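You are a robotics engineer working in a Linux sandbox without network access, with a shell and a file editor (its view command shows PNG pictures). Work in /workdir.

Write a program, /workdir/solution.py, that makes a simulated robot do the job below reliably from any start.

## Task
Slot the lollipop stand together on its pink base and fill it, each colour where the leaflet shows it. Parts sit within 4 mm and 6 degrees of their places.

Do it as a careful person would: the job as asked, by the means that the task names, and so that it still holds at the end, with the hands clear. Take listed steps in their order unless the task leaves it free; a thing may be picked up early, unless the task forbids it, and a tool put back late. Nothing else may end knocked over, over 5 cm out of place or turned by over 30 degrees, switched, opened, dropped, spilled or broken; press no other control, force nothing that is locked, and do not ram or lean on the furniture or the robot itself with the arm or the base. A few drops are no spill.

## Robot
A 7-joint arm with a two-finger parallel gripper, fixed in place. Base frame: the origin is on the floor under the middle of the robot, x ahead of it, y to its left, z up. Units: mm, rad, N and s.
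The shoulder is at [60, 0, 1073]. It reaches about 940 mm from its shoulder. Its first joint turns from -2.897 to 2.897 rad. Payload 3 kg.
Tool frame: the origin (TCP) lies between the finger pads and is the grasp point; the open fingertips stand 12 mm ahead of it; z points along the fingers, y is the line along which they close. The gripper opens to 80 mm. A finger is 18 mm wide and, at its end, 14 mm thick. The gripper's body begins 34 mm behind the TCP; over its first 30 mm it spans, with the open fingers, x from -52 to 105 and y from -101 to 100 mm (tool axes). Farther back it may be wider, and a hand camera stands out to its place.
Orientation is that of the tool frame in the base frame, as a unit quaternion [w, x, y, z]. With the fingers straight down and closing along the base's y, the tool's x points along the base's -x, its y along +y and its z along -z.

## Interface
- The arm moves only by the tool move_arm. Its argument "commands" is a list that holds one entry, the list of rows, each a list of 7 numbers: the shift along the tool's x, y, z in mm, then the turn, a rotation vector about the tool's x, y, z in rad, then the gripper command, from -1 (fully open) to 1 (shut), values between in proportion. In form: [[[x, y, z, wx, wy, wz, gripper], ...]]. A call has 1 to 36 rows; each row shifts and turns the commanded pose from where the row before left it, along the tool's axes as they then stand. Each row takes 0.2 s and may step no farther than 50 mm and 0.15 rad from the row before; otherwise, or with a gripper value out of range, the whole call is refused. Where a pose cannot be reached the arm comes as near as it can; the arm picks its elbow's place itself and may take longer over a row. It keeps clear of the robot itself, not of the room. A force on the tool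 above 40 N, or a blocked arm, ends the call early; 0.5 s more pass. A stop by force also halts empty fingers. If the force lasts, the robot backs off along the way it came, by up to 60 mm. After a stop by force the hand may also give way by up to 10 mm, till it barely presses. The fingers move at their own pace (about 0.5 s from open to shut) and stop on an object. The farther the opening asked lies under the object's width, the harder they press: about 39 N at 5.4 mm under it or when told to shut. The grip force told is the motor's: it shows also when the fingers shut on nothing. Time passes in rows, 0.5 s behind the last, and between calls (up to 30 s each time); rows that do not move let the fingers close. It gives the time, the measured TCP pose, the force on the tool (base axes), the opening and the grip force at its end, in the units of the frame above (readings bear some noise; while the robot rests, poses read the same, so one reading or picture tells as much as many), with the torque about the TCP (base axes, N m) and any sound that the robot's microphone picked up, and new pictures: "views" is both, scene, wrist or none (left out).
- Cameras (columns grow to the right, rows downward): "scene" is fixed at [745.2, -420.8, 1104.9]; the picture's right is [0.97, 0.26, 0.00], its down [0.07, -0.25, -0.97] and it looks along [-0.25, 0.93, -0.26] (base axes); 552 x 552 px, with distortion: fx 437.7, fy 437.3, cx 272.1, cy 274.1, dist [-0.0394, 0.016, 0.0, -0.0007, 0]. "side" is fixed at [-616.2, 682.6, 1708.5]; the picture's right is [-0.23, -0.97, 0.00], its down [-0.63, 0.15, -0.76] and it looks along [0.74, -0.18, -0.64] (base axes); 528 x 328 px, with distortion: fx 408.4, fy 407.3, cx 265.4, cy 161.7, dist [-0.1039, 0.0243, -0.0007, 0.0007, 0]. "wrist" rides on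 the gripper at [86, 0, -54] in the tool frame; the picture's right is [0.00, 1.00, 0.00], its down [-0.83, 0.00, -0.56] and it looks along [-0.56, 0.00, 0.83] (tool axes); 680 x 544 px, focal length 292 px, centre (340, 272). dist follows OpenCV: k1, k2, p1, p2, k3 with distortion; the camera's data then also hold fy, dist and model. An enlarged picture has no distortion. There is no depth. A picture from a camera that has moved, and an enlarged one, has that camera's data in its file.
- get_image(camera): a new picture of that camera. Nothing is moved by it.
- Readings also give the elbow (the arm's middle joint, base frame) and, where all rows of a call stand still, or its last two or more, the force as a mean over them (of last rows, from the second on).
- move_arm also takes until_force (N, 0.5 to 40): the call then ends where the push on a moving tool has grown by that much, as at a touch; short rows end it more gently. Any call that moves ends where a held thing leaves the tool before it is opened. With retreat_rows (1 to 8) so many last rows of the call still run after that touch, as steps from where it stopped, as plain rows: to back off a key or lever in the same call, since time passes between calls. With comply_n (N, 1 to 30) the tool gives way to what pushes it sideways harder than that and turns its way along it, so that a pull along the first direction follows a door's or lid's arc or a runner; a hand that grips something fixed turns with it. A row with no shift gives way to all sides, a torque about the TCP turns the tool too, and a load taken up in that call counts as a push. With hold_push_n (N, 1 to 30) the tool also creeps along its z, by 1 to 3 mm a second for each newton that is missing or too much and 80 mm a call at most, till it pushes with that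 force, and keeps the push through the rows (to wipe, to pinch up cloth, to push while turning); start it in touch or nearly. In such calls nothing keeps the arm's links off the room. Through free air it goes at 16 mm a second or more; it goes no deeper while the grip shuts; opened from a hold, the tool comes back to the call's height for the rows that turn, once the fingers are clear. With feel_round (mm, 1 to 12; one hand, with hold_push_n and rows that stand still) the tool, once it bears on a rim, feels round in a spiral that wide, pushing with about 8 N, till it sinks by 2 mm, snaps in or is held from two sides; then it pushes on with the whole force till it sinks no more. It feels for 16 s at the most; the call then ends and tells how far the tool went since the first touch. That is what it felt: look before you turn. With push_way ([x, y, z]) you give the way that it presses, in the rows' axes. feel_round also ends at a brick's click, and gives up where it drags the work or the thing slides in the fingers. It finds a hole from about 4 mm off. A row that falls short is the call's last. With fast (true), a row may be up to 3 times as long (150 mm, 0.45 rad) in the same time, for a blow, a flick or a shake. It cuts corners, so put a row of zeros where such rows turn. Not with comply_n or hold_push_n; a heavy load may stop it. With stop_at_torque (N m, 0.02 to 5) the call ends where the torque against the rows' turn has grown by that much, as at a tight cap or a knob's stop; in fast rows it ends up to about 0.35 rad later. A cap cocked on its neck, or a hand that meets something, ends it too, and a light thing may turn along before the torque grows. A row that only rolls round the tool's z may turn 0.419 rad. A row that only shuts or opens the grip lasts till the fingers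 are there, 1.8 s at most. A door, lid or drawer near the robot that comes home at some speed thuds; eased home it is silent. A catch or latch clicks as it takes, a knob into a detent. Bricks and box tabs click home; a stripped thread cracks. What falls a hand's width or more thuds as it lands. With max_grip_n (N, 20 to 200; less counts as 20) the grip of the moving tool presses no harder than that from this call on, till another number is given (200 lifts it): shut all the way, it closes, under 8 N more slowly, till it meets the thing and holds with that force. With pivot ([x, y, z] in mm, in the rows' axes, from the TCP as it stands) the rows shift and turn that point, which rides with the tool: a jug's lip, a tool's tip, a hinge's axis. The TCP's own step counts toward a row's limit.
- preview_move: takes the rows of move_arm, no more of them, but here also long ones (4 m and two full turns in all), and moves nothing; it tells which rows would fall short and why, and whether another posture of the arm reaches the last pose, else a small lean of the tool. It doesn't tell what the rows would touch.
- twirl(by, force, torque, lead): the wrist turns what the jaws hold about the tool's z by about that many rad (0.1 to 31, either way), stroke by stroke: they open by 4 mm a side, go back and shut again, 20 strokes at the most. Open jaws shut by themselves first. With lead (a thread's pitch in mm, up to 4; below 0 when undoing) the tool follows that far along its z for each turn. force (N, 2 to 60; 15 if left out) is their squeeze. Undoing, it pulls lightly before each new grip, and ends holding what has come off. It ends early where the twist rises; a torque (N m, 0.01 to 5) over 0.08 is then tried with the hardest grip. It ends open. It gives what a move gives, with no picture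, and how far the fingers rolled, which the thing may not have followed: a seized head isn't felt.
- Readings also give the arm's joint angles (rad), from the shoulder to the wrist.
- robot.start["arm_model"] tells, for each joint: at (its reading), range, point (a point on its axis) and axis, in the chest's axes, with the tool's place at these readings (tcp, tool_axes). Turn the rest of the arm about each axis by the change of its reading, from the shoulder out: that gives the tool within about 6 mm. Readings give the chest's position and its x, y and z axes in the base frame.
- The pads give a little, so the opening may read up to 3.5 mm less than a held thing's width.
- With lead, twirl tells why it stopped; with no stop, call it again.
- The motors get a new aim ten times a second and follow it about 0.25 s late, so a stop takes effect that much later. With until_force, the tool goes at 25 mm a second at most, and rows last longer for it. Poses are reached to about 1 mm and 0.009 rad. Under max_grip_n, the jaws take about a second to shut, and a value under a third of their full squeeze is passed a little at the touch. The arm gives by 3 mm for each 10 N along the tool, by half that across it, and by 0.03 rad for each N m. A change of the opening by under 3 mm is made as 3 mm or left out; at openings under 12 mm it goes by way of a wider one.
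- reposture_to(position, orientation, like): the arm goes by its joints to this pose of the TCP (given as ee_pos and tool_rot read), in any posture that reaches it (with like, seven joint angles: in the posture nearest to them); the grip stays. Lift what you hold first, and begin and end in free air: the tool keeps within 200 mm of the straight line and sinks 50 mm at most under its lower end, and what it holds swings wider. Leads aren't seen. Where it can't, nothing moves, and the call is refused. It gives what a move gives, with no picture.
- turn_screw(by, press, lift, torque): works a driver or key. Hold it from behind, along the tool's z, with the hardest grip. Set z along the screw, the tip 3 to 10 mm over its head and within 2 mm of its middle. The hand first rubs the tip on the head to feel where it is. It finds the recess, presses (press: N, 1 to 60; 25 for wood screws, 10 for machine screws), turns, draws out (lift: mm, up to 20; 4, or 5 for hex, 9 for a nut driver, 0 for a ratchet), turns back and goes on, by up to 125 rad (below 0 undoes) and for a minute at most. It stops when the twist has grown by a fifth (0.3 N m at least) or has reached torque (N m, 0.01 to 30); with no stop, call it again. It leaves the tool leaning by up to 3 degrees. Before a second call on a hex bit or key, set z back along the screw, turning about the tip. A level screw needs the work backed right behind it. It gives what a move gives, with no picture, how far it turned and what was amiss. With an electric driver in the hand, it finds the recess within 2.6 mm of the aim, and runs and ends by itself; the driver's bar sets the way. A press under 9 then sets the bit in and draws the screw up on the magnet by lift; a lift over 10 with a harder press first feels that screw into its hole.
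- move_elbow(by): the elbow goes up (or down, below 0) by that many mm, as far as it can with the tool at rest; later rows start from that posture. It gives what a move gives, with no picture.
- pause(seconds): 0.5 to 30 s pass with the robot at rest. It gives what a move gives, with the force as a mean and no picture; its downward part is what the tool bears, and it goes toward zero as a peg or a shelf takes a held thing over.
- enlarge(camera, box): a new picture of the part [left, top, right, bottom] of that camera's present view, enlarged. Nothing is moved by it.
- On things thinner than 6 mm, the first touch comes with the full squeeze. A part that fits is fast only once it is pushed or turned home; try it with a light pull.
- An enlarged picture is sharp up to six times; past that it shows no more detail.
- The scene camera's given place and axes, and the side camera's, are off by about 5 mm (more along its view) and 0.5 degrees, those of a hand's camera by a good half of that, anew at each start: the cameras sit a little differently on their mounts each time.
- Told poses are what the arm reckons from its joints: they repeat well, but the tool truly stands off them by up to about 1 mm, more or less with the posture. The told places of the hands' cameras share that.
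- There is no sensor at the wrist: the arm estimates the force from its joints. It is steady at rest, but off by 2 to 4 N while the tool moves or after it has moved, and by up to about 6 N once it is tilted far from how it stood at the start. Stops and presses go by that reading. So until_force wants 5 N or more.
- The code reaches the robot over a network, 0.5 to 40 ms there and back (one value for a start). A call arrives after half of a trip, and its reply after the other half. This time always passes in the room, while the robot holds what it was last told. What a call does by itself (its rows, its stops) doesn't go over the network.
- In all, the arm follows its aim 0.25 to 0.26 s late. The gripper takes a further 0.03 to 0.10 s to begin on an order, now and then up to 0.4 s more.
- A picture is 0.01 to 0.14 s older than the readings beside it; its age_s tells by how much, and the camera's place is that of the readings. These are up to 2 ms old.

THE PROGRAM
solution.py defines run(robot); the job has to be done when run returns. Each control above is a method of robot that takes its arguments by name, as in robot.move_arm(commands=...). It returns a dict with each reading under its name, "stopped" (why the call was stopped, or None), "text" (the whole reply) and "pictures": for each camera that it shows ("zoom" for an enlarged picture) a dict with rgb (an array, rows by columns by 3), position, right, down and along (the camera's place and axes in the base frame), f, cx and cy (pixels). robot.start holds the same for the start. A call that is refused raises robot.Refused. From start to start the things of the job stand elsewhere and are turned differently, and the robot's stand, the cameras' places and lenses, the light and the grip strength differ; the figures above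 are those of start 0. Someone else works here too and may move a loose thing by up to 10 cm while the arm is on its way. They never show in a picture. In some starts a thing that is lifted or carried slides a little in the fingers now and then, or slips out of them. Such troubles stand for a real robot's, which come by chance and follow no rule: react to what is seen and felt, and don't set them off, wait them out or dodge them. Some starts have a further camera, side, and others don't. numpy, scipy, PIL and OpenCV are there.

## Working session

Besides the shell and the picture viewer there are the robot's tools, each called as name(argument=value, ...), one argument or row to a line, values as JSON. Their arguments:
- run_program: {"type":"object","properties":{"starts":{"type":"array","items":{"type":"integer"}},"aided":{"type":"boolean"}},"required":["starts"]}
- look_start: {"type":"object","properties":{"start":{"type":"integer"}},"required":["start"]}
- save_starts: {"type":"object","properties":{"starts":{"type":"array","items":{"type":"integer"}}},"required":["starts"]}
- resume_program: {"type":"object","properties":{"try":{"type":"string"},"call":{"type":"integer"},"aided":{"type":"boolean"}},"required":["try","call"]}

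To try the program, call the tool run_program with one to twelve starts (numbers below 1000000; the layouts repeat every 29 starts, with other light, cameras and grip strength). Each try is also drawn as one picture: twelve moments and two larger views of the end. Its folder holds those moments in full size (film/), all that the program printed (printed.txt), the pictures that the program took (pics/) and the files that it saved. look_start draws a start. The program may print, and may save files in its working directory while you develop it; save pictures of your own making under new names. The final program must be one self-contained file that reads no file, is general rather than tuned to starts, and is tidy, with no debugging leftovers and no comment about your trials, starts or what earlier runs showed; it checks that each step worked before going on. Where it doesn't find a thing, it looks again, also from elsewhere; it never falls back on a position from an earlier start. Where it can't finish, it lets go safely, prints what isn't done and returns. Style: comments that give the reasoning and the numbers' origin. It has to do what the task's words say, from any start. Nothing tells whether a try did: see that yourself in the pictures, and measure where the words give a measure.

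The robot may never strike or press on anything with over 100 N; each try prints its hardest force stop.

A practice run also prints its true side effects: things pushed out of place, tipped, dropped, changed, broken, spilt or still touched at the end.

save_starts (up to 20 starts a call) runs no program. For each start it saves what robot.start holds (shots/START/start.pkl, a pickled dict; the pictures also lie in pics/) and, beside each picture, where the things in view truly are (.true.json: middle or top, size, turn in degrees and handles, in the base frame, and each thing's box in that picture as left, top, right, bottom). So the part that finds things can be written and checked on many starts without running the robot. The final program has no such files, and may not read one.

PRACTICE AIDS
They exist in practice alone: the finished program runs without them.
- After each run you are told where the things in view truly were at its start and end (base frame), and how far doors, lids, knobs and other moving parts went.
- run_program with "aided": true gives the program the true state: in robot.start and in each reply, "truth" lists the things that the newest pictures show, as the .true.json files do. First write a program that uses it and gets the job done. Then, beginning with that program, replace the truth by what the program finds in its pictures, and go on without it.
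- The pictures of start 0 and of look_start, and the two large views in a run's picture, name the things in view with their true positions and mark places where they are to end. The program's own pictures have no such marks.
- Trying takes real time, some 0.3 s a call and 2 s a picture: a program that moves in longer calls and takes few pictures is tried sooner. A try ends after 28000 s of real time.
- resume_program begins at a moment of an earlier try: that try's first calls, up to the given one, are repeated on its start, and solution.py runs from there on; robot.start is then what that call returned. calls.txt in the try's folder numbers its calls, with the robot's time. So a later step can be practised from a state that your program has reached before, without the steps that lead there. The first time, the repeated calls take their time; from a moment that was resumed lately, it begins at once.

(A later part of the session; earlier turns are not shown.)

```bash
        shown[shown] = ~hidden(points[shown], self.pose[:3, 3], screens, grow=-0.3)
        return shown

    def sample(self, pixels):
        pixels = np.clip(pixels, -9, 9999).astype(np.float32)
        return cv2.remap(self.rgb, pixels[..., 0], pixels[..., 1], cv2.INTER_LINEAR, borderMode=cv2.BORDER_REPLICATE)


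class Sighting:
    """The steps in colour that one view shows near the expected edges of one thing."""
    CHOICES = 5

    def __init__(self, view, shape, pose, screens):
        self.view, self.shape = view, shape
        places, directions, outward = shape.outline(carry(inv(pose), view.pose[:3, 3]))
        pixels = view.project(carry(pose, places))
        along = view.project(carry(pose, places + 0.1 * directions)) - pixels
        scale = view.focal / norm(carry(pose, places) - view.pose[:3, 3], axis=1)
        keep = view.shows(carry(pose, places), screens) & (norm(along, axis=1) > 0.01 * scale)  # not seen end on
        self.places, self.pixels, self.along = places[keep], pixels[keep], unit(along[keep])
        self.normals = self.along[:, ::-1] * [1, -1]
        out = ((view.project(carry(pose, self.places + 0.1 * outward[keep])) - self.pixels) * self.normals).sum(1)
        self.normals[out < 0] *= -1
        self.on_outline = outward[keep].any(1)

    def search(self, reach):
        """Notes, for each edge sample, the strongest few steps within its reach (pixels) across the edge."""
        offsets = np.arange(-np.ceil(reach.max()) - 3, np.ceil(reach.max()) + 3.1, 0.5)
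        lines = self.pixels[:, None] + offsets[:, None] * self.normals[:, None]
        profile = sum(self.view.sample(lines + aside * self.along[:, None]) for aside in (-1, 0, 1)) / 3
        own = likeness(profile, self.shape.colour)
        if isinstance(self.shape, Lollipop):  # stick and print are white
            own = np.maximum(own * (self.places[:, 2:] > -STICK_START), likeness(1.5 * profile, "white"))
        inside, outside = own[:, :-8], own[:, 8:]
        step = norm(profile[:, 3:] - profile[:, :-3], axis=2)
        step = (step[:, 1:] + step[:, :-1]) / 2
        before, here, after = step[:, 1:-3], step[:, 2:-2], step[:, 3:-1]
        # A sharpening camera rings beside a strong step, so weak neighbours of one do not count.
        peak = (here > before) & (here >= after) & (here > 0.3 * cv2.dilate(here, np.ones((1, 13), np.uint8)))
        peak &= np.abs(offsets[4:-4]) <= reach[:, None]
        contrast = here / (0.15 + profile[:, 4:-4].max(2))
        strength = peak * contrast ** 2 / (contrast ** 2 + 0.06 ** 2)
        strength *= np.where(self.on_outline[:, None], 0.3 + 0.3 * inside + 0.4 * inside * (1 - outside), 0.6)
        places = offsets[4:-4] + 0.25 * (after - before) / np.maximum(2 * here - before - after, 1e-6) * peak
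        best = np.argsort(-strength, axis=1)[:, :self.CHOICES]
        self.steps, self.strengths, self.coloured = (np.take_along_axis(a, best, 1) for a in (places, strength, inside))

    def offsets(self, camera_from_thing):
        return ((self.view.pixels_of(carry(camera_from_thing, self.places)) - self.pixels) * self.normals).sum(1)


class Fit:
    """Finds the values, in units of their spread, at which the expected edges lie best on the seen ones.

    arrange(values) gives the pose of each of the shapes, and may also set the camera's offset. support is the share
    of the expected edges that were seen, for the direction of motion in which that share is least: a rail that has
    slid along itself fails by its ends. colour is the share of the seen outline with the right colour inside.
    """

    def __init__(self, shapes, views, arrange, count, screens=()):
        self.values, self.support, self.colour, self.samples = np.zeros(count), 0.0, 0.0, 0
        self.covariance = np.eye(count)
        for widest, starts in ((60, 40), (5, 1), (2.5, 1)):
            poses = arrange(self.values)
            sightings = []
            for index, view in itertools.product(range(len(shapes)), views):
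                others = [b for k, shape in enumerate(shapes) if k != index for b in moved(poses[k], shape.boxes)]
                sighting = Sighting(view, shapes[index], poses[index], [*screens, *others])
                if len(sighting.places):
                    sightings.append((index, sighting))
            self.samples = sum(len(s.places) for _, s in sightings)
            if self.samples < 15:
                self.support = 0.0
                break
            slopes = self.slopes(sightings, arrange)
            for (_, sighting), slope in zip(sightings, slopes):
                sighting.search(np.clip(2.5 * norm(slope, axis=1) + 2, 0, widest))
            self.settle([s for _, s in sightings], np.vstack(slopes), starts, widest)
        self.poses = arrange(self.values)

    def slopes(self, sightings, arrange):
        """How far each edge sample moves across its edge for a unit of each value."""
        columns = []
        for nudge in np.eye(len(self.values)) * 0.01:
            poses = arrange(self.values + nudge)
            columns.append([s.offsets(inv(s.view.pose) @ poses[index]) / 0.01 for index, s in sightings])
        return [np.stack(of_sighting, 1) for of_sighting in zip(*columns)]

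    def settle(self, sightings, slopes, starts, widest):
        """From several starts at once: share each sample among its steps, solve, and narrow the sharing."""
        steps, strengths, coloured, on_outline = (np.concatenate([getattr(s, name) for s in sightings])
                                                  for name in ("steps", "strengths", "coloured", "on_outline"))
        identity = np.eye(len(self.values))
        changes = np.random.default_rng(0).normal(size=(starts, len(identity))) * (np.arange(starts) > 0)[:, None]
        alike = max(1, len(steps) / 60)  # neighbouring samples err alike, so they count as about 60 in all
        first = np.clip(0.5 * np.median(norm(slopes, axis=1)), 1, widest / 3)
        for width in np.r_[np.geomspace(first, 0.6, 9), 0.6, 0.6]:
            errors = steps - (changes @ slopes.T)[:, :, None]
            pull = strengths * np.exp(-0.5 * (errors / width) ** 2)
            share = pull / (pull.sum(2, keepdims=True) + 0.15) / (alike * width ** 2)
            normal = (slopes.T * share.sum(2)[:, None, :]) @ slopes + identity
            wanted = (share * errors).sum(2) @ slopes - (self.values + changes)
            changes = changes + np.linalg.solve(normal, wanted[..., None])[..., 0]
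        best = np.argmax(pull.max(2).sum(1) / alike - 0.15 * ((self.values + changes) ** 2).sum(1))
        self.values, self.covariance = self.values + changes[best], inv(normal[best])
        matched = (np.abs(errors[best]) < 1.3) & (strengths > 0.12)
        seen, due = matched.any(1), matched.any(1) | on_outline  # a crease may be lit so evenly that it does not show
        told, possible = (slopes[k].T @ slopes[k] + 4 * alike * identity for k in (seen, due))
        self.support = min(np.linalg.eigvals(inv(possible) @ told).real.min(), seen.sum() / max(due.sum(), 1))
        self.colour = (coloured * matched).max(1)[on_outline].sum() / max((seen & on_outline).sum(), 1)

    @property
    def pose(self):
        return self.poses[0]

    @property
    def good(self):
        return self.support > 0.42 and self.colour > 0.3


def fit_things(things, views, shifts, turns, screens=(), frame=None):
    """Fits things as one body that may be off by about shifts (mm) and turns (rad) along and about a frame's axes."""
    frame = shift(things[0].middle) if frame is None else frame
    spread = np.r_[np.broadcast_to(shifts, 3), np.broadcast_to(turns, 3)]
    local = [inv(frame) @ thing.pose for thing in things]

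    def arrange(values):
        change = frame @ shift((values * spread)[:3]) @ turn((values * spread)[3:])
        return [change @ pose for pose in local]

    return Fit([thing.shape for thing in things], views, arrange, 6, screens)


def calibrate(camera, base, views):
    """Fits the base and the camera's offset (told as about 3 mm and 0.3 degrees) to views from all round."""
    spread = np.array([6, 6, 6, 0.002, 0.002, 0.04, 3, 3, 4, 0.006, 0.006, 0.006])

    def arrange(values):
        place, lean, offset, twist = np.split(values * spread, 4)
        camera.offset = shift(offset) @ turn(twist)
        return [base.pose @ shift(place) @ turn(lean)]

    return Fit([BASE], views, arrange, 12)


EOF
cat > src/e_finding.py <<'EOF'
# ---------------------------------------------------------------------------------------------------------------------
# Finding things whose places are not known
# ---------------------------------------------------------------------------------------------------------------------

def blobs(view, colour, closing=3):
    """Area, middle and box of each patch of a colour, the largest first."""
    mask = (likeness(view.rgb, colour) > 0.5).astype(np.uint8)
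    mask = cv2.morphologyEx(mask, cv2.MORPH_CLOSE, cv2.getStructuringElement(cv2.MORPH_ELLIPSE, (closing, closing)))
    count, _, stats, middles = cv2.connectedComponentsWithStats(mask)
    return sorted(((stats[k, 4], middles[k], stats[k, :4]) for k in range(1, count)), key=lambda blob: -blob[0])


def base_rays(views):
    """Eye and direction towards the base, for each view that shows a large pink patch whole."""
    rays = []
    for view in views:
        for area, middle, (left, top, width, height) in blobs(view, "pink", 7)[:1]:
            if area > 2500 and min(left, top) > 0 and left + width < view.rgb.shape[1]:
                eye = view.pose[:3, 3]
                rays.append((eye, unit(view.at_height(middle, eye[2] - 100) - eye)))
    return rays


def meeting_point(rays):
    across = [np.eye(3) - np.outer(direction, direction) for _, direction in rays]
    return np.linalg.solve(sum(across), sum(a @ eye for a, (eye, _) in zip(across, rays)))


class Plan:
    """The views' colours laid on a level plane. What lies in that plane is sharp, and all else smears."""
    CELL = 4.0

    def __init__(self, views, middle, half_size, height):
        ticks = np.arange(-half_size, half_size + 1, self.CELL)
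        self.points = np.stack([*np.meshgrid(ticks + middle[0], ticks + middle[1]),
                                np.full((len(ticks),) * 2, float(height))], -1)
        self.layers = [(view.sample(view.project(self.points)), view.shows(self.points)) for view in views]

    def of(self, colour):
        return (sum(likeness(rgb, colour) * shown for rgb, shown in self.layers)
                / np.maximum(sum(shown for _, shown in self.layers), 1)).astype(np.float32)

    def table_outline(self):
        count, labels, stats, _ = cv2.connectedComponentsWithStats(
            cv2.morphologyEx((self.of("table") > 0.6).astype(np.uint8), cv2.MORPH_OPEN, np.ones((5, 5), np.uint8)))
        large = [k for k in range(1, count) if stats[k, 4] > 0.05 * stats[1:, 4].max()]
        return cv2.convexHull(self.points[np.isin(labels, large)][:, :2].astype(np.float32))

    def matches(self, colours, footprint, surround, full_turn=False):
        """Level poses, the best first, at which the footprint has the colours and the rest of the surround is table."""
        evidence = sum(self.of(colour) for colour in colours) - self.of("table")
        radius = int(norm(surround, axis=1).max() / self.CELL) + 1
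        angles = np.arange(0, 360 if full_turn else 180, 4) * DEG
        scores = []
        for angle in angles:
            inner, outer = (cv2.fillPoly(np.zeros((2 * radius + 1,) * 2, np.float32), [np.int32(
                16 * (np.dot(polygon, about(2, angle)[:2, :2].T) / self.CELL + radius))], 1.0, shift=4)
                for polygon in (footprint, surround))
            ring = outer * (1 - inner)
            scores.append(cv2.filter2D(evidence, -1, 0.6 * inner / inner.sum() - 0.4 * ring / ring.sum()))
        best, which = np.max(scores, 0), np.argmax(scores, 0)
        peaks = np.argwhere((best == cv2.dilate(best, np.ones((9, 9), np.uint8))) & (best > 0.33))
        return [shift(self.points[i, j]) @ turn(angles[which[i, j]] * Z)
                for i, j in sorted(peaks, key=lambda peak: -best[tuple(peak)])[:8]]


def rectangle(length, width, ahead=0.0):
    return np.array([[1, 1], [-1, 1], [-1, -1], [1, -1]]) * [length / 2, width / 2] + [0, ahead]


class Scene:
    """All that is known to be on the table."""

    def __init__(self, table_height, table_outline):
        self.table_height, self.table_outline, self.things = table_height, table_outline, []

    def all(self, shape):
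        return [thing for thing in self.things if thing.shape is shape]

    def from_edge(self, point):
        """How far inside the table's outline a point lies."""
        return cv2.pointPolygonTest(self.table_outline, (float(point[0]), float(point[1])), True)

    def taken(self, thing):
        """Whether something known already fills the place where this thing is thought to be."""
        centres = carry(thing.pose, thing.shape.balls[:, :3])[:, None]
        if isinstance(thing.shape, Lollipop):
            return room_round(centres[:1], np.zeros(1), boxes_of(self.things))[0] < 6
        return np.mean(room_round(centres, np.zeros(1), boxes_of(self.things)) < 2) > 0.35

    def add_best(self, shape, guesses, views, shifts, turns, count):
        """Fits the shape from each guess, and adds the best fits until there are count things of this shape."""
        fits = [fit_things([Thing(shape, guess)], views, shifts, turns, boxes_of(self.things))
                for guess in guesses if self.from_edge(guess[:3, 3]) > -30 and not self.taken(Thing(shape, guess))]
        for fit in sorted(fits, key=lambda fit: -fit.support - 0.3 * fit.colour):
            if fit.good and len(self.all(shape)) < count and not self.taken(Thing(shape, fit.pose)):
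                self.things.append(Thing(shape, fit.pose))

    def plan(self, views, height):
        low, high = self.table_outline.min(0)[0], self.table_outline.max(0)[0]
        return Plan(views, (low + high) / 2, (high - low).max() / 2, self.table_height + height)

    def find_slabs(self, shape, colours, views, count):
        """Things that stand flat on the table and are oblong from above."""
        if len(self.all(shape)) < count:
            length, width, height = 2 * shape.boxes[0][1]
            tops = self.plan(views, height).matches(colours, rectangle(length, width),
                                                    rectangle(length + 40, width + 40))
            self.add_best(shape, [top @ shift(-height * Z) for top in tops], views, (6, 6, 0.5),
                          (0.003, 0.003, 0.05), count)

    def find_leaflet(self, views):
        """Only the sheet's foot lies in the table's plane: it is a white band with the table before it."""
        if not self.all(LEAFLET):
            feet = self.plan(views, 0).matches(["white"], rectangle(420, 30, 15), rectangle(480, 50, -5), True)
            self.add_best(LEAFLET, feet[:3], views, (10, 10, 1), (0.015, 0.015, 0.04), 1)

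    def find_racked(self, shape, views, count):
        """Panels in the holder: slides the shape along each groove, either way round, to where its colour is."""
        for holder in self.all(HOLDER) if len(self.all(shape)) < count else []:
            inside = shape.balls[shape.balls[:, 2] > 25, :3]
            high = shape.edges[(shape.edges[:, 2] > 45) & (shape.edges[:, 10] > 0.5)]
            outside = (high[:, :3] + 10 * high[:, 6:9]) * [1, 0, 1]
            guesses = []
            for groove in GROOVE_YS:
                poses = [holder.pose @ shift(x, groove, GROOVE_FLOOR) @ turn(angle * Z)
                         for x in range(-70, 71, 4) for angle in ((0, np.pi) if shape is SIDE else (0,))]
                within, beyond = (colour_share(views, np.array([carry(pose, points) for pose in poses]), shape.colour,
                                               boxes_of(self.all(CARD))) for points in (inside, outside))
                best = np.argmax(within - 0.5 * beyond)
                if within[best] > 0.3:
                    guesses.append(poses[best])
            self.add_best(shape, guesses, views, (3, 3, 1), (0.02, 0.02, 0.02), count)

    def find_lollipops(self, colour, views, count):
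        """Follows the ray through each patch of the colour to the height at which the other views show it too."""
        shape, screens, balls = LOLLIPOPS[colour], boxes_of(self.things), []
        if len(self.all(shape)) >= count:
            return
        rises = np.r_[BALL_RADIUS:190:3]
        spots = np.array([[0, 0, 0]] + [8 * level(angle) for angle in np.arange(0, 360, 45) * DEG])
        for view in views:
            for area, middle, _ in blobs(view, colour, 5)[:12]:
                centres = view.at_height(middle, self.table_height + rises)
                sizes = np.pi * (view.focal * BALL_RADIUS / carry(inv(view.pose), centres)[:, 2]) ** 2
                likely = (area > 0.3 * sizes) & (area < 5 * sizes) & view.shows(centres, screens)
                likely &= room_round(centres[:, None], np.zeros(1), screens) > 8
                if likely.any() and self.from_edge(centres[likely][-1]) > -150:
                    share = colour_share(views, centres[:, None] + spots, colour, screens) * likely - rises / 1500
                    if share.max() > 0.3:
                        balls.append((share.max(), centres[np.argmax(share)]))
        centres = []
        for _, centre in sorted(balls, key=lambda ball: -ball[0]):
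            if all(norm(centre - other) > 15 for other in centres) and self.from_edge(centre) > -30:
                centres.append(centre)
        guesses = [shift(centre) @ swing(-Z, way) for centre in centres[:6] for way in self.stick_ways(centre, views)]
        self.add_best(shape, guesses, views, 3, 0.1, count)

    def stick_ways(self, centre, views):
        """The likeliest directions of a ball's stick: those of a white line that is brighter than its two flanks."""
        ways = np.array([np.cos(dip) * level(angle) - np.sin(dip) * Z for dip in np.arange(-21, 91, 6) * DEG
                         for angle in np.arange(0, 360, 3 / max(np.cos(dip), 0.05)) * DEG])
        ways = ways[centre[2] + STICK_END * ways[:, 2] > self.table_height - 12]
        points = centre + ways[:, None] * np.linspace(STICK_START + 4, STICK_END - 4, 10)[:, None]
        total, seen = np.zeros(len(ways)), np.zeros(len(ways))
        for view in views:
            pixels, shown = view.project(points), view.shows(points, boxes_of(self.things))
            flank = unit(pixels[:, -1:] - pixels[:, :1])[..., ::-1] * [1, -1] * (
                7 * view.focal / norm(centre - view.pose[:3, 3]))
            white = [view.sample(pixels + aside * flank).min(2) for aside in (-1, -0.25, 0, 0.25, 1)]
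            ridge = np.max(white[1:4], 0) - np.maximum(white[0], white[4])
            total, seen = total + (np.clip(ridge, -0.02, 0.15) * shown).sum(1), seen + shown.sum(1)
        scores, chosen = total / (seen + 0.2 * seen.max() + 1), []
        for index in np.argsort(-scores)[:200]:
            if scores[index] > 0.4 * scores.max() and all(ways[index] @ way < np.cos(20 * DEG) for way in chosen):
                chosen.append(ways[index])
        return chosen[:3]

    def find_missing(self, views):
        """Large things come first, since they hide smaller ones and bear prints that look like them."""
        self.find_leaflet(views)
        self.find_slabs(HOLDER, ["wood", "blue"], views, 1)
        self.find_slabs(BLOCK, ["wood"], views, 1)
        self.find_racked(CARD, views, 1)
        self.find_racked(SIDE, views, 2)
        self.find_slabs(RAIL, ["white"], views, 2)
        for colour in FLAVOURS:
            self.find_lollipops(colour, views, 2)


def colour_share(views, points, colour, screens):
    """For each set of points (sets, points, 3), the share of their sightings that have the colour."""
    total, seen = np.zeros(len(points)), np.zeros(len(points))
    for view in views:
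        shown = view.shows(points, screens)
        total += (likeness(view.sample(view.project(points)), colour) * shown).sum(1)
        seen += shown.sum(1)
    return total / np.maximum(seen, 1)


def tool_pose(reading):
    w, x, y, z = reading["tool_rot"]
    pose = shift(reading["ee_pos"])
    pose[:3, :3] = Rotation.from_quat([x, y, z, w]).as_matrix()
    return pose


def white_gains(views, tools):
    """The gains that make the open fingers' white shanks grey."""
    shanks = np.array([[[10, s * (40 + 12 + 0.5 * back), -back] for back in np.arange(10, 20)] for s in (1, -1)])
    white = np.median([view.sample(view.project(carry(tool, shanks))) for view, tool in zip(views, tools)], (0, 1, 2))
    return np.float32(white.mean() / white)


EOF
cat >> tools.py <<'EOF'
def src(parts='abcde'):
    return ''.join(open(f).read() for f in sorted(glob.glob('/workdir/src/*.py')) if f.split('/')[-1][0] in parts)
def load(parts='abcdefghij'):
    import importlib,sys
    open('/tmp/sol_mod.py','w').write(src(parts));sys.path.insert(0,'/tmp');return importlib.import_module('sol_mod')
def overlay(M,view,things,scale=1):
    import cv2
    im=cv2.resize(np.ascontiguousarray(view.raw[...,::-1]),None,fx=scale,fy=scale,interpolation=cv2.INTER_CUBIC)
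    for t in things:
        s=M.Sighting(view,t.shape,t.pose,M.boxes_of(things,[t]))
        for p,o in zip(s.pixels,s.on_outline): cv2.circle(im,tuple(np.int32(((p+.5)*scale-.5)*16)),14,(0,0,0) if o else (255,0,255),-1,cv2.LINE_AA,4)
    return im
EOF
cat > dev/t_survey.py <<'EOF'
import sys,time;sys.path.insert(0,'/workdir')
from tools import *
M=load('abcde');from sol_mod import *
np.set_printoptions(precision=2,suppress=True,linewidth=200)
ims=[]
_ab=M.fit_things;LOG=[]
def ft(th,*a,**k):
    f=_ab(th,*a,**k);LOG.append((th[0].shape.name,f));return f
M.fit_things=ft
for f in sorted(glob.glob('runs/00*/survey.pkl')):
    S=ld(f);t0=time.time();cam=Camera();tools=[tool_pose(v) for v in S['views']];LOG.clear()
    mk=lambda:[View(v['pictures']['wrist'],cam,moved(T,[PALM]+finger_boxes(80))) for v,T in zip(S['views'],tools)]
    cam.gains=white_gains(mk(),tools);V=mk()
    c=meeting_point(base_rays(V))
    top=Plan(V,c,200,c[2]).matches(['pink'],rectangle(236,156),rectangle(276,196))[0]
    base=Thing(BASE,top@shift(-24*Z));fit=calibrate(cam,base,V);base.pose=fit.pose;fit=calibrate(cam,base,V);base.pose=fit.pose
    sc=Scene(base.pose[2,3],Plan(V,c,900,base.pose[2,3]).table_outline());sc.things.append(base)
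    sc.find_missing(V)
    print(f,cam.gains,c[2].round(),'table',sc.table_height.round(1),cam.offset[:3,3],turn_of(cam.offset)*1e3,'sup %.2f'%fit.support,len(sc.things),'t %.1f'%(time.time()-t0))
    o=''
    for t in sc.things:
        c=carry(t.pose,{'base':[0,0,12],'side':[0,0,87.5],'rail':[0,0,11],'card':[0,0,46],'panel holder':[0,0,13],'drilled block':[0,0,14],'leaflet':[0,96,133]}.get(t.shape.name,[0,0,-31.5]))
        e=[norm(c-x['centre']) for x in S['truth'] if t.shape.name in x['name']]
        ff=[x for n,x in LOG if x.pose is t.pose]
        o+=f" {t.shape.name[:4]} {min(e) if e else -1:.1f}"+(f"({ff[0].support:.2f},{ff[0].colour:.1f})" if ff else '')
    print('  ',o)
    print('   rejected',[(n[:4],round(float(x.support),2),round(float(x.colour),1)) for n,x in LOG if x.support>.3 and not any(t.shape.name==n and apart(t.pose,x.pose)[0]<3 and t.pose[:3,2]@x.pose[:3,2]>.99 for t in sc.things)])
    ims.append(overlay(M,V[2],sc.things))
montage(ims[:6],'v/m.png',3,.8)
EOF
python3 dev/t_survey.py
```

```text
runs/008_start0/survey.pkl [0.94 1.01 1.05] 747.0 table 740.9 [2.77 0.84 6.35] [-2.07  1.62 -6.4 ] sup 0.81 15 t 18.2
    base 1.4 leaf -1.0(0.97,1.0) pane 1.6(0.81,0.8) dril 1.3(0.96,0.8) card 1.5(0.78,0.8) side 2.0(0.89,0.9) side 2.2(0.88,0.8) rail 0.9(0.83,0.9) rail 0.9(0.78,1.0) red  1.7(0.75,0.8) red  2.5(0.71,0.9) yell 2.1(0.96,0.8) yell 2.1(0.71,0.9) gree 1.7(0.79,0.9) gree 2.5(0.77,0.9)
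   rejected [('pane', 0.38, 0.7), ('pane', 0.35, 0.4), ('rail', 0.32, 0.9), ('red ', 0.57, 0.8), ('red ', 0.43, 0.7), ('red ', 0.5, 0.6), ('yell', 0.43, 0.8), ('gree', 0.33, 0.7)]
runs/009_start11/survey.pkl [0.81 1.04 1.24] 753.0 table 742.0 [-0.61 -1.33 -1.68] [4.63 0.24 0.73] sup 0.86 15 t 11.5
    base 2.0 leaf -1.0(0.98,1.0) pane 1.8(0.81,0.8) dril 1.4(0.99,1.0) card 2.8(0.82,0.8) side 2.8(0.91,0.8) side 2.7(0.80,0.9) rail 444.5(0.69,1.0) rail 2.2(0.79,0.6) red  2.9(0.87,0.9) red  3.2(0.85,0.7) yell 3.2(0.89,0.7) yell 9.9(0.58,0.6) gree 2.7(0.89,0.8) gree 2.6(0.83,0.8)
   rejected [('pane', 0.32, 0.6), ('rail', 0.78, 0.4), ('red ', 0.33, 0.7), ('yell', 0.41, 0.8)]
runs/009_start12/survey.pkl [0.96 0.98 1.06] 750.0 table 741.8 [-1.06  1.62  2.58] [ 1.14  0.39 -2.  ] sup 0.86 14 t 15.1
    base 1.8 leaf -1.0(0.96,1.0) pane 1.7(0.81,0.9) dril 1.1(0.90,0.8) card 2.4(0.78,0.9) side 3.5(0.91,0.9) side 3.9(0.84,1.0) rail 1.7(0.70,1.0) rail 1.5(0.72,0.9) red  4.6(0.80,0.7) yell 2.4(0.75,0.8) yell 4.3(0.66,0.8) gree 2.5(0.77,0.9) gree 2.3(0.75,0.9)
   rejected [('leaf', 0.57, 0.9), ('pane', 0.34, 0.5), ('dril', 0.38, 0.9), ('rail', 0.35, 0.8), ('rail', 0.3, 1.0), ('rail', 0.42, 1.0), ('rail', 0.43, 0.8), ('red ', 0.49, 0.6), ('red ', 0.33, 0.9), ('yell', 0.39, 0.7), ('gree', 0.48, 0.8), ('gree', 0.38, 0.9), ('gree', 0.39, 0.8), ('gree', 0.49, 1.0)]
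runs/009_start18/survey.pkl [0.95 1.   1.05] 749.0 table 741.7 [-0.9  -0.37  0.1 ] [-0.75 -0.32 -3.08] sup 0.89 15 t 12.6
    base 2.3 leaf 6.1(1.00,1.0) pane 1.8(0.83,0.9) dril 1.3(0.92,1.0) card 2.4(0.71,0.7) side 2.5(0.94,0.9) side 2.6(0.85,1.0) rail 2.0(0.95,0.8) rail 2.2(0.84,0.7) red  3.3(0.86,0.9) red  2.7(0.80,0.9) yell 2.7(0.97,0.8) yell 3.6(0.90,0.9) gree 2.6(0.89,0.9) gree 2.0(0.83,0.9)
   rejected [('pane', 0.48, 0.6), ('rail', 0.54, 0.8), ('rail', 0.36, 0.8), ('red ', 0.44, 0.8), ('gree', 0.48, 0.8)]
runs/009_start23/survey.pkl [0.91 0.97 1.15] 757.0 table 741.0 [-0.27 -2.53  3.72] [ 4.69  2.71 -1.21] sup 0.80 14 t 11.7
    base 1.1 leaf 6.2(0.98,1.0) pane 1.2(0.90,0.8) dril 0.8(0.93,0.9) side 1.4(0.91,0.9) side 1.4(0.92,0.8) rail 1.0(0.84,0.9) rail 0.8(0.80,0.9) red  3.1(0.88,0.9) red  2.3(0.66,0.9) yell 2.0(0.88,0.8) yell 2.5(0.80,0.5) gree 3.6(0.92,0.9) gree 2.3(0.77,0.9)
   rejected [('leaf', 0.39, 0.8), ('leaf', 0.37, 0.9), ('pane', 0.39, 0.5), ('rail', 0.32, 0.5), ('yell', 0.45, 0.7), ('gree', 0.44, 0.7)]
runs/009_start24/survey.pkl [0.98 0.98 1.05] 740.0 table 739.6 [ 4.2   1.15 -2.51] [-0.51 -4.26 -0.61] sup 0.84 14 t 12.0
    base 0.5 leaf 6.6(0.97,1.0) pane 1.2(0.85,0.9) dril 0.7(0.97,1.0) side 0.6(0.95,1.0) side 0.5(0.95,1.0) rail 1.2(0.94,0.6) rail 0.4(0.78,0.9) red  1.8(0.78,0.9) red  2.0(0.79,0.9) yell 1.5(0.94,0.9) yell 1.1(0.81,0.8) gree 0.4(0.84,1.0) gree 2.5(0.82,0.9)
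   rejected [('pane', 0.37, 0.6), ('rail', 0.37, 0.8), ('red ', 0.51, 0.7), ('gree', 0.32, 0.9)]
runs/009_start4/survey.pkl [1.04 0.98 0.98] 746.0 table 739.7 [-2.16  1.25 -4.29] [ 3.14 -4.23  0.27] sup 0.81 13 t 14.4
    base 0.9 leaf 5.3(0.96,1.0) pane 1.0(0.81,0.7) dril 1.3(0.92,0.9) side 2.1(0.91,0.9) side 1.9(0.89,1.0) rail 1.2(0.91,0.9) rail 2.0(0.87,0.8) red  1.2(0.81,0.9) yell 0.8(0.91,0.8) yell 0.9(0.79,0.5) gree 1.0(0.87,0.9) gree 2.0(0.82,0.9)
   rejected [('pane', 0.37, 0.5), ('rail', 0.3, 0.7), ('rail', 0.32, 0.8), ('red ', 0.48, 0.7), ('red ', 0.32, 0.7), ('yell', 0.48, 0.6), ('yell', 0.48, 0.6)]
runs/009_start6/survey.pkl [0.99 1.   1.02] 748.0 table 740.5 [ 2.36 -0.68 -1.66] [-0.27 -6.35 -1.54] sup 0.78 15 t 14.5
    base 1.1 leaf -1.0(1.00,1.0) pane 0.7(0.84,0.9) dril 0.3(0.86,0.9) card 1.1(0.85,0.9) side 1.3(0.92,0.9) side 1.0(0.84,1.0) rail 0.6(0.97,0.9) rail 0.4(0.97,0.9) red  1.9(0.82,0.9) red  2.7(0.84,0.7) yell 2.0(0.94,0.9) yell 2.0(0.83,0.9) gree 2.4(0.82,0.9) gree 2.3(0.79,0.9)
   rejected [('pane', 0.41, 0.8), ('rail', 0.33, 0.5), ('rail', 0.39, 0.7), ('rail', 0.78, 1.0), ('rail', 0.31, 0.5), ('yell', 0.46, 0.7), ('yell', 0.37, 0.9), ('yell', 0.37, 0.6), ('yell', 0.44, 0.5)]
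runs/009_start7/survey.pkl [0.98 1.   1.02] 742.0 table 741.0 [ 3.2   3.1  -0.55] [-7.28 -0.09  0.59] sup 0.86 13 t 12.3
    base 2.0 leaf -1.0(0.98,1.0) pane 2.4(0.84,0.9) dril 1.4(0.97,1.0) side 2.4(0.93,1.0) side 2.2(0.90,1.0) rail 1.9(0.80,0.9) rail 1.9(0.72,1.0) red  8.7(0.62,0.8) yell 2.0(0.97,0.8) yell 4.1(0.88,0.8) gree 2.0(0.79,0.9) gree 2.7(0.76,0.9)
   rejected [('leaf', 0.8, 0.9), ('dril', 0.33, 0.9), ('rail', 0.49, 0.8), ('rail', 0.37, 0.8), ('rail', 0.31, 0.9), ('rail', 0.4, 0.9), ('red ', 0.4, 0.7), ('red ', 0.43, 0.7)]
```

```bash
cd /workdir; ls; ls src dev runs; wc -l src/*; cat tools.py; cat src/a_geometry.py src/b_kinematics.py
```

```text
dev
pics
runs
shots
solution.py
src
start0
tools.py
v
dev:
cal5.npy
calib0.py
ex_base.py
kin.py
t_survey.py

runs:
003_start4
004_start5
005_start5
006_start5
007_start5
008_start0
009_start11
009_start12
009_start18
009_start23
009_start24
009_start4
009_start6
009_start7

src:
a_geometry.py
b_kinematics.py
c_shapes.py
d_vision.py
e_finding.py
  126 src/a_geometry.py
  129 src/b_kinematics.py
  141 src/c_shapes.py
  204 src/d_vision.py
  214 src/e_finding.py
  814 total
import pickle,json,glob,numpy as np
def truth(s):
    th={}
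    for f in sorted(glob.glob(f'/workdir/shots/{s}/pics/*.true.json')):
        for t in json.load(open(f))['things']:
            th[(t['name'],tuple(t.get('centre',t.get('top',[]))))]=t
    return [t for k,t in sorted(th.items())]
def start(s):
    return pickle.load(open(f'/workdir/shots/{s}/start.pkl','rb'))
def montage(files,out,cols=3,scale=1.0):
    import cv2
    ims=[cv2.imread(f) if isinstance(f,str) else f for f in files]
    ims=[cv2.resize(i,None,fx=scale,fy=scale,interpolation=cv2.INTER_AREA if scale<1 else cv2.INTER_CUBIC) if scale!=1 else i for i in ims]
    h=max(i.shape[0] for i in ims);w=max(i.shape[1] for i in ims)
    cols=min(cols,len(ims))
    W=np.zeros((h*((len(ims)+cols-1)//cols),w*cols,3),np.uint8)
    for k,i in enumerate(ims): W[(k//cols)*h:(k//cols)*h+i.shape[0],(k%cols)*w:(k%cols)*w+i.shape[1]]=i
    cv2.imwrite(out,W)
def proj(P,X):
    d=np.asarray(X,float)-P['position'];z=d@P['along']
    return np.stack([P['cx']+P['f']*(d@P['right'])/z,P['cy']+P['f']*(d@P['down'])/z],-1)
def rectify(P,o,a,b,ra,rb,k,grid=10):
    import cv2
    A,B=np.meshgrid(np.arange(ra[0],ra[1],1/k),np.arange(rb[1],rb[0],-1/k))
    uv=(proj(P,o+A[...,None]*a+B[...,None]*b)-.5).astype(np.float32)
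    im=cv2.remap(P['rgb'][...,::-1].copy(),uv[...,0],uv[...,1],cv2.INTER_CUBIC)
    if grid:
        ov=im.copy()
        for x in range(int(np.ceil(ra[0]/grid))*grid,int(ra[1]),grid):
            u=int(round((x-ra[0])*k));cv2.line(ov,(u,0),(u,im.shape[0]),(255,0,0),1)
            if x%(2*grid)==0:
                for t in(im,ov):cv2.putText(t,str(x),(u-8,10),0,.35,(0,255,255),1)
        for y in range(int(np.ceil(rb[0]/grid))*grid,int(rb[1]),grid):
            v=int(round((rb[1]-y)*k));cv2.line(ov,(0,v),(im.shape[1],v),(255,0,0),1)
            if y%(2*grid)==0:
                for t in(im,ov):cv2.putText(t,str(y),(0,v+3),0,.35,(0,255,255),1)
        im=cv2.addWeighted(im,.75,ov,.25,0)
    return im
def ld(f): return pickle.load(open(f,'rb'))
def src(parts='abcde'):
    return ''.join(open(f).read() for f in sorted(glob.glob('/workdir/src/*.py')) if f.split('/')[-1][0] in parts)
def load(parts='abcdefghij'):
    import importlib,sys
    open('/tmp/sol_mod.py','w').write(src(parts));sys.path.insert(0,'/tmp');return importlib.import_module('sol_mod')
def overlay(M,view,things,scale=1):
    import cv2
    im=cv2.resize(np.ascontiguousarray(view.raw[...,::-1]),None,fx=scale,fy=scale,interpolation=cv2.INTER_CUBIC)
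    for t in things:
        s=M.Sighting(view,t.shape,t.pose,M.boxes_of(things,[t]))
        for p,o in zip(s.pixels,s.on_outline): cv2.circle(im,tuple(np.int32(((p+.5)*scale-.5)*16)),14,(0,0,0) if o else (255,0,255),-1,cv2.LINE_AA,4)
    return im
"""Slots the lollipop stand together on its pink base and fills it as the leaflet shows.

The hand camera surveys the table and is calibrated on the base. Every part is then found by fitting its edges to
the pictures, taken with a grip that suits both where it lies and where it goes, measured again in the hand against
the stand, lowered by touch and checked. The order is the leaflet's: sides, rails, card, back row, front row.

Units are mm and rad. A pose is a 4 x 4 matrix, in the base frame unless its name says otherwise.
"""
import itertools

import cv2
import numpy as np
from numpy.linalg import inv, norm
from scipy.spatial.transform import Rotation

X, Y, Z = np.eye(3)
DEG = np.pi / 180


class Stuck(Exception):
    """The job cannot be taken further."""


class Retry(Exception):
    """This attempt at a step failed; look again and make another."""


# ---------------------------------------------------------------------------------------------------------------------
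# Geometry
# ---------------------------------------------------------------------------------------------------------------------

def shift(*vector):
    pose = np.eye(4)
    pose[:3, 3] = np.ravel(vector)
    return pose


def turn(rotation_vector):
    pose = np.eye(4)
    pose[:3, :3] = cv2.Rodrigues(np.array(rotation_vector, float))[0]
    return pose


def turn_of(pose):
    return Rotation.from_matrix(pose[..., :3, :3]).as_rotvec()


def carry(pose, points):
    return np.asarray(points, float) @ pose[:3, :3].T + pose[:3, 3]


def unit(vectors):
    return vectors / np.maximum(norm(vectors, axis=-1, keepdims=True), 1e-9)


def heading(vector):
    return np.arctan2(vector[1], vector[0])


def level(angle):
    return np.array([np.cos(angle), np.sin(angle), 0.0])


def swing(a, b):
    """The least turn that takes direction a to direction b."""
    axis = np.cross(a, b)
    return turn(unit(axis) * np.arctan2(norm(axis), a @ b))


def apart(a, b):
    """Distance and angle between two poses."""
    return norm(a[:3, 3] - b[:3, 3]), norm(turn_of(inv(a) @ b))


def box(x0, x1, y0, y1, z0, z1, coat=0.0):
    """A box is the pose of its middle, its half sizes and the thickness of a rounded coat all about it."""
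    low, high = np.array([x0, y0, z0], float), np.array([x1, y1, z1], float)
    return shift((low + high) / 2), np.abs(high - low) / 2, coat


def moved(pose, boxes):
    return [(pose @ middle, half, coat) for middle, half, coat in boxes]


def balls_in(boxes, radius):
    """Rows of x, y, z, radius that fill the boxes, so densely that no panel or stick passes between them."""
    balls = []
    for middle, half, coat in boxes:
        r = min(radius, half.min())
        axes = [np.linspace(r - h, h - r, int(np.ceil(2 * (h - r) / (1.5 * radius))) + 1) for h in half]
        centres = carry(middle, list(itertools.product(*axes)))
        balls.append(np.c_[centres, np.full(len(centres), r + coat)])
    return np.vstack(balls)


def room_round(centres, radii, boxes):
    """Least gap between any ball and any box, for each set of balls in centres (sets, balls, 3)."""
    room = np.full(len(centres), 200.0)
    centres = centres.astype(np.float32)
    flat = centres.reshape(-1, 3)
    low, high = flat.min(0) - radii.max() - 60, flat.max(0) + radii.max() + 60
    for middle, half, coat in boxes:
        extent = np.abs(middle[:3, :3]) @ half
        if np.any(middle[:3, 3] + extent < low) or np.any(middle[:3, 3] - extent > high):
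            continue
        into = inv(middle).astype(np.float32)
        beyond = np.maximum(np.abs(into[:3, :3] @ flat.T + into[:3, 3:]) - half.astype(np.float32)[:, None], 0)
        gaps = np.sqrt((beyond * beyond).sum(0)).reshape(centres.shape[:2]) - radii - coat
        room = np.minimum(room, gaps.min(1))
    return room


def hidden(points, eye, boxes, grow=0.0):
    """Which of the points lie in or behind one of the boxes, as seen from the eye."""
    blocked = np.zeros(len(points), bool)
    for middle, half, coat in boxes:
        into = inv(middle)
        start = carry(into, points).T
        ray = carry(into, eye)[:, None] - start + 1e-9
        size = (half + 0.9 * coat + grow)[:, None]
        a, b = (-size - start) / ray, (size - start) / ray
        enter, leave = np.minimum(a, b).max(0), np.maximum(a, b).min(0)
        blocked |= (enter < leave) & (leave > 0) & (enter < 1)
    return blocked


# ---------------------------------------------------------------------------------------------------------------------
# The arm's build
# ---------------------------------------------------------------------------------------------------------------------

DOWN = turn(np.pi * Y)  # fingers down, camera towards the base frame's -x

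# The hand in the tool frame, from its data sheet and from enlarged pictures of it.
PALM = box(-19, 19, -102, 104, -127, -34)
BACK_BOX = box(-52, -30, -16, 16, -80, -43)
HAND_BALLS = np.vstack([
    balls_in([PALM], 13), balls_in([BACK_BOX], 6),
    [[92, 0, -65, 21], [70, 0, -77, 9], [55, 0, -84, 9], [40, 0, -91, 9]],  # camera and stalk
    [[0, 0, -130, 48], [0, 0, -170, 50], [0, 0, -215, 56], [0, -68, -128, 25]]])  # flange and wrist
PAD_MIDDLE = 3.0  # the pads reach from 6 mm behind the TCP to 12 mm ahead of it


def finger_boxes(opening):
    inner = opening / 2
    return [b for s in (1, -1) for b in (box(-9, 9, s * inner, s * (inner + 14), -6, 12),
                                         box(-10, 10, s * (inner + 9), s * (inner + 20), -14, -6),
                                         box(-11, 11, s * (inner + 12), s * (inner + 26), -36, -14))]


def hand_balls(opening):
    fingers = finger_boxes(opening)
    return np.vstack([HAND_BALLS, balls_in(fingers[0::3], 3.5), balls_in(fingers[1::3] + fingers[2::3], 6)])


def about(axis, angles):
    """Rotation matrices about the y (1) or z (2) axis."""
    i, j = (axis + 1) % 3, (axis + 2) % 3
    matrices = np.zeros(np.shape(angles) + (3, 3))
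    matrices[..., axis, axis] = 1
    matrices[..., i, i] = matrices[..., j, j] = np.cos(angles)
    matrices[..., j, i] = np.sin(angles)
    matrices[..., i, j] = -np.sin(angles)
    return matrices


class Kinematics:
    """The chain of arm_model with all joints turned to zero: they then turn about z and y in alternation."""
    AXES = (2, 1, 2, 1, 2, 1, 2)
    UPPER_ARM, FOREARM, WRIST = np.array([82.5, 0, 316]), np.array([-82.5, 0, 384]), np.array([-88.0, 0, 207])
    STRAIGHT_ELBOW = np.arctan2(82.5, 316) + np.arctan2(82.5, 384)

    def __init__(self, start):
        self.shoulder = np.add(start["chest position"], start["arm_model"]["point"][0])
        self.low, self.high = np.array(start["arm_model"]["range"], float).T
        self.low[3] = self.STRAIGHT_ELBOW + 0.1  # a straight arm can no longer correct outwards

    def forward(self, postures):
        """Tool poses, and a point on and the direction of each joint's axis, for rows of joint angles."""
        postures = np.atleast_2d(postures)
        links = {2: self.UPPER_ARM, 3: self.FOREARM, 5: self.WRIST}
        frame, point = np.eye(3), np.tile(self.shoulder, (len(postures), 1))
        points, axes = [], []
        for joint, axis in enumerate(self.AXES):
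            frame = frame @ about(axis, postures[:, joint])
            points.append(point)
            axes.append(frame[:, :, axis])
            if joint in links:
                point = point + frame @ links[joint]
        tools = np.tile(np.eye(4), (len(postures), 1, 1))
        tools[:, :3, :3], tools[:, :3, 3] = frame, point
        return tools, np.stack(points, 1), np.stack(axes, 1)

    def slack(self, postures):
        return np.minimum(postures - self.low, self.high - postures).min(-1)

    def postures(self, tool):
        """All postures that reach a tool pose, in closed form for each of many angles of the last joint."""
        q7 = np.arange(self.low[6], self.high[6], 0.04)
        frame6 = tool[:3, :3] @ about(2, -q7)
        wrist = tool[:3, 3] - frame6 @ self.WRIST - self.shoulder
        upper, fore = norm(self.UPPER_ARM), norm(self.FOREARM)
        bend = ((wrist ** 2).sum(1) - upper ** 2 - fore ** 2) / (2 * upper * fore)
        q4 = self.STRAIGHT_ELBOW + np.arccos(np.clip(bend, -1, 1))
        # The line from shoulder to wrist is known in the forearm's frame and in the hand's: joints 5 and 6 join them.
        line4 = about(1, -q4) @ self.UPPER_ARM + self.FOREARM
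        line6 = np.einsum("nji,nj->ni", frame6, wrist)
        share = line4[:, 2] / np.maximum(np.hypot(line6[:, 0], line6[:, 2]), 1e-9)
        keep = np.repeat(np.flatnonzero((np.abs(bend) < 1) & (np.abs(share) < 1)), 2)
        q7, q4, frame6, line4, line6, share = (a[keep] for a in (q7, q4, frame6, line4, line6, share))
        q6 = np.arccos(share) * (-1.0) ** np.arange(len(keep)) - np.arctan2(line6[:, 0], line6[:, 2])
        line5 = np.einsum("nij,nj->ni", about(1, q6), line6)
        q5 = heading(line4.T) - heading(line5.T)
        frame3 = frame6 @ about(1, -q6) @ about(2, -q5) @ about(1, -q4)
        q1, q2 = heading(frame3[:, :, 2].T), np.arccos(np.clip(frame3[:, 2, 2], -1, 1))
        q3 = np.arctan2(frame3[:, 2, 1], -frame3[:, 2, 0])
        postures = np.vstack([np.c_[q1, q2, q3, q4, q5, q6, q7], np.c_[q1 + np.pi, -q2, q3 + np.pi, q4, q5, q6, q7]])
        postures = (postures - self.low) % (2 * np.pi) + self.low
        return postures[self.slack(postures) > 0.08]

    def jacobians(self, postures):
        """Tool poses, and how they follow the joints; shifts are in units of 300 mm, to weigh about like turns."""
        tools, points, axes = self.forward(postures)
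        shifts = np.cross(axes, tools[:, None, :3, 3] - points) / 300
        return tools, np.concatenate([shifts, axes], 2).transpose(0, 2, 1)

    def follow(self, posture, goal):
        """The posture in which a straight move to the goal ends, or None if it runs into a joint's limit."""
        for _ in range(60):
            (tool,), (jacobian,) = self.jacobians(posture)
            error = np.r_[(goal[:3, 3] - tool[:3, 3]) / 300, turn_of(goal @ inv(tool))]
            if norm(error) < 2e-4:
                return posture
            error *= min(1, 0.08 / norm(error))
            posture = posture + jacobian.T @ np.linalg.solve(jacobian @ jacobian.T + 1e-3 * np.eye(6), error)
            if self.slack(posture) < 0.02:
                break
        return None

    def strain(self, postures):
        """A cost that grows near joint limits, near singular postures and as the elbow sinks or swings back."""
        near_limit = np.maximum(0, 1 - np.minimum(postures - self.low, self.high - postures) / 0.4)
        agility = np.linalg.svd(self.jacobians(postures)[1], compute_uv=False)[:, -1]
        elbow_height = self.forward(postures)[1][:, 3, 2] - self.shoulder[2]
        return (3 * (near_limit ** 2).sum(1) + 6 * np.maximum(0, 1 - agility / 0.2) ** 2
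                + (330 - elbow_height) / 300 + 0.25 * postures[:, 2] ** 2)

    def arm_balls(self, postures):
        """Tool poses, and balls round elbow, forearm and wrist, whose motor stands out along joint 6."""
        tools, points, axes = self.forward(postures)
        elbow, wrist = points[:, 3], points[:, 4]
        centres = [elbow, wrist, wrist + 70 * axes[:, 5], wrist - 70 * axes[:, 5]]
        centres += [wrist - back * axes[:, 4] for back in (90, 180, 270, 360)]
        return tools, np.stack(centres, 1), np.array([105, 62, 60, 60, 85, 75, 70, 70.0])
```

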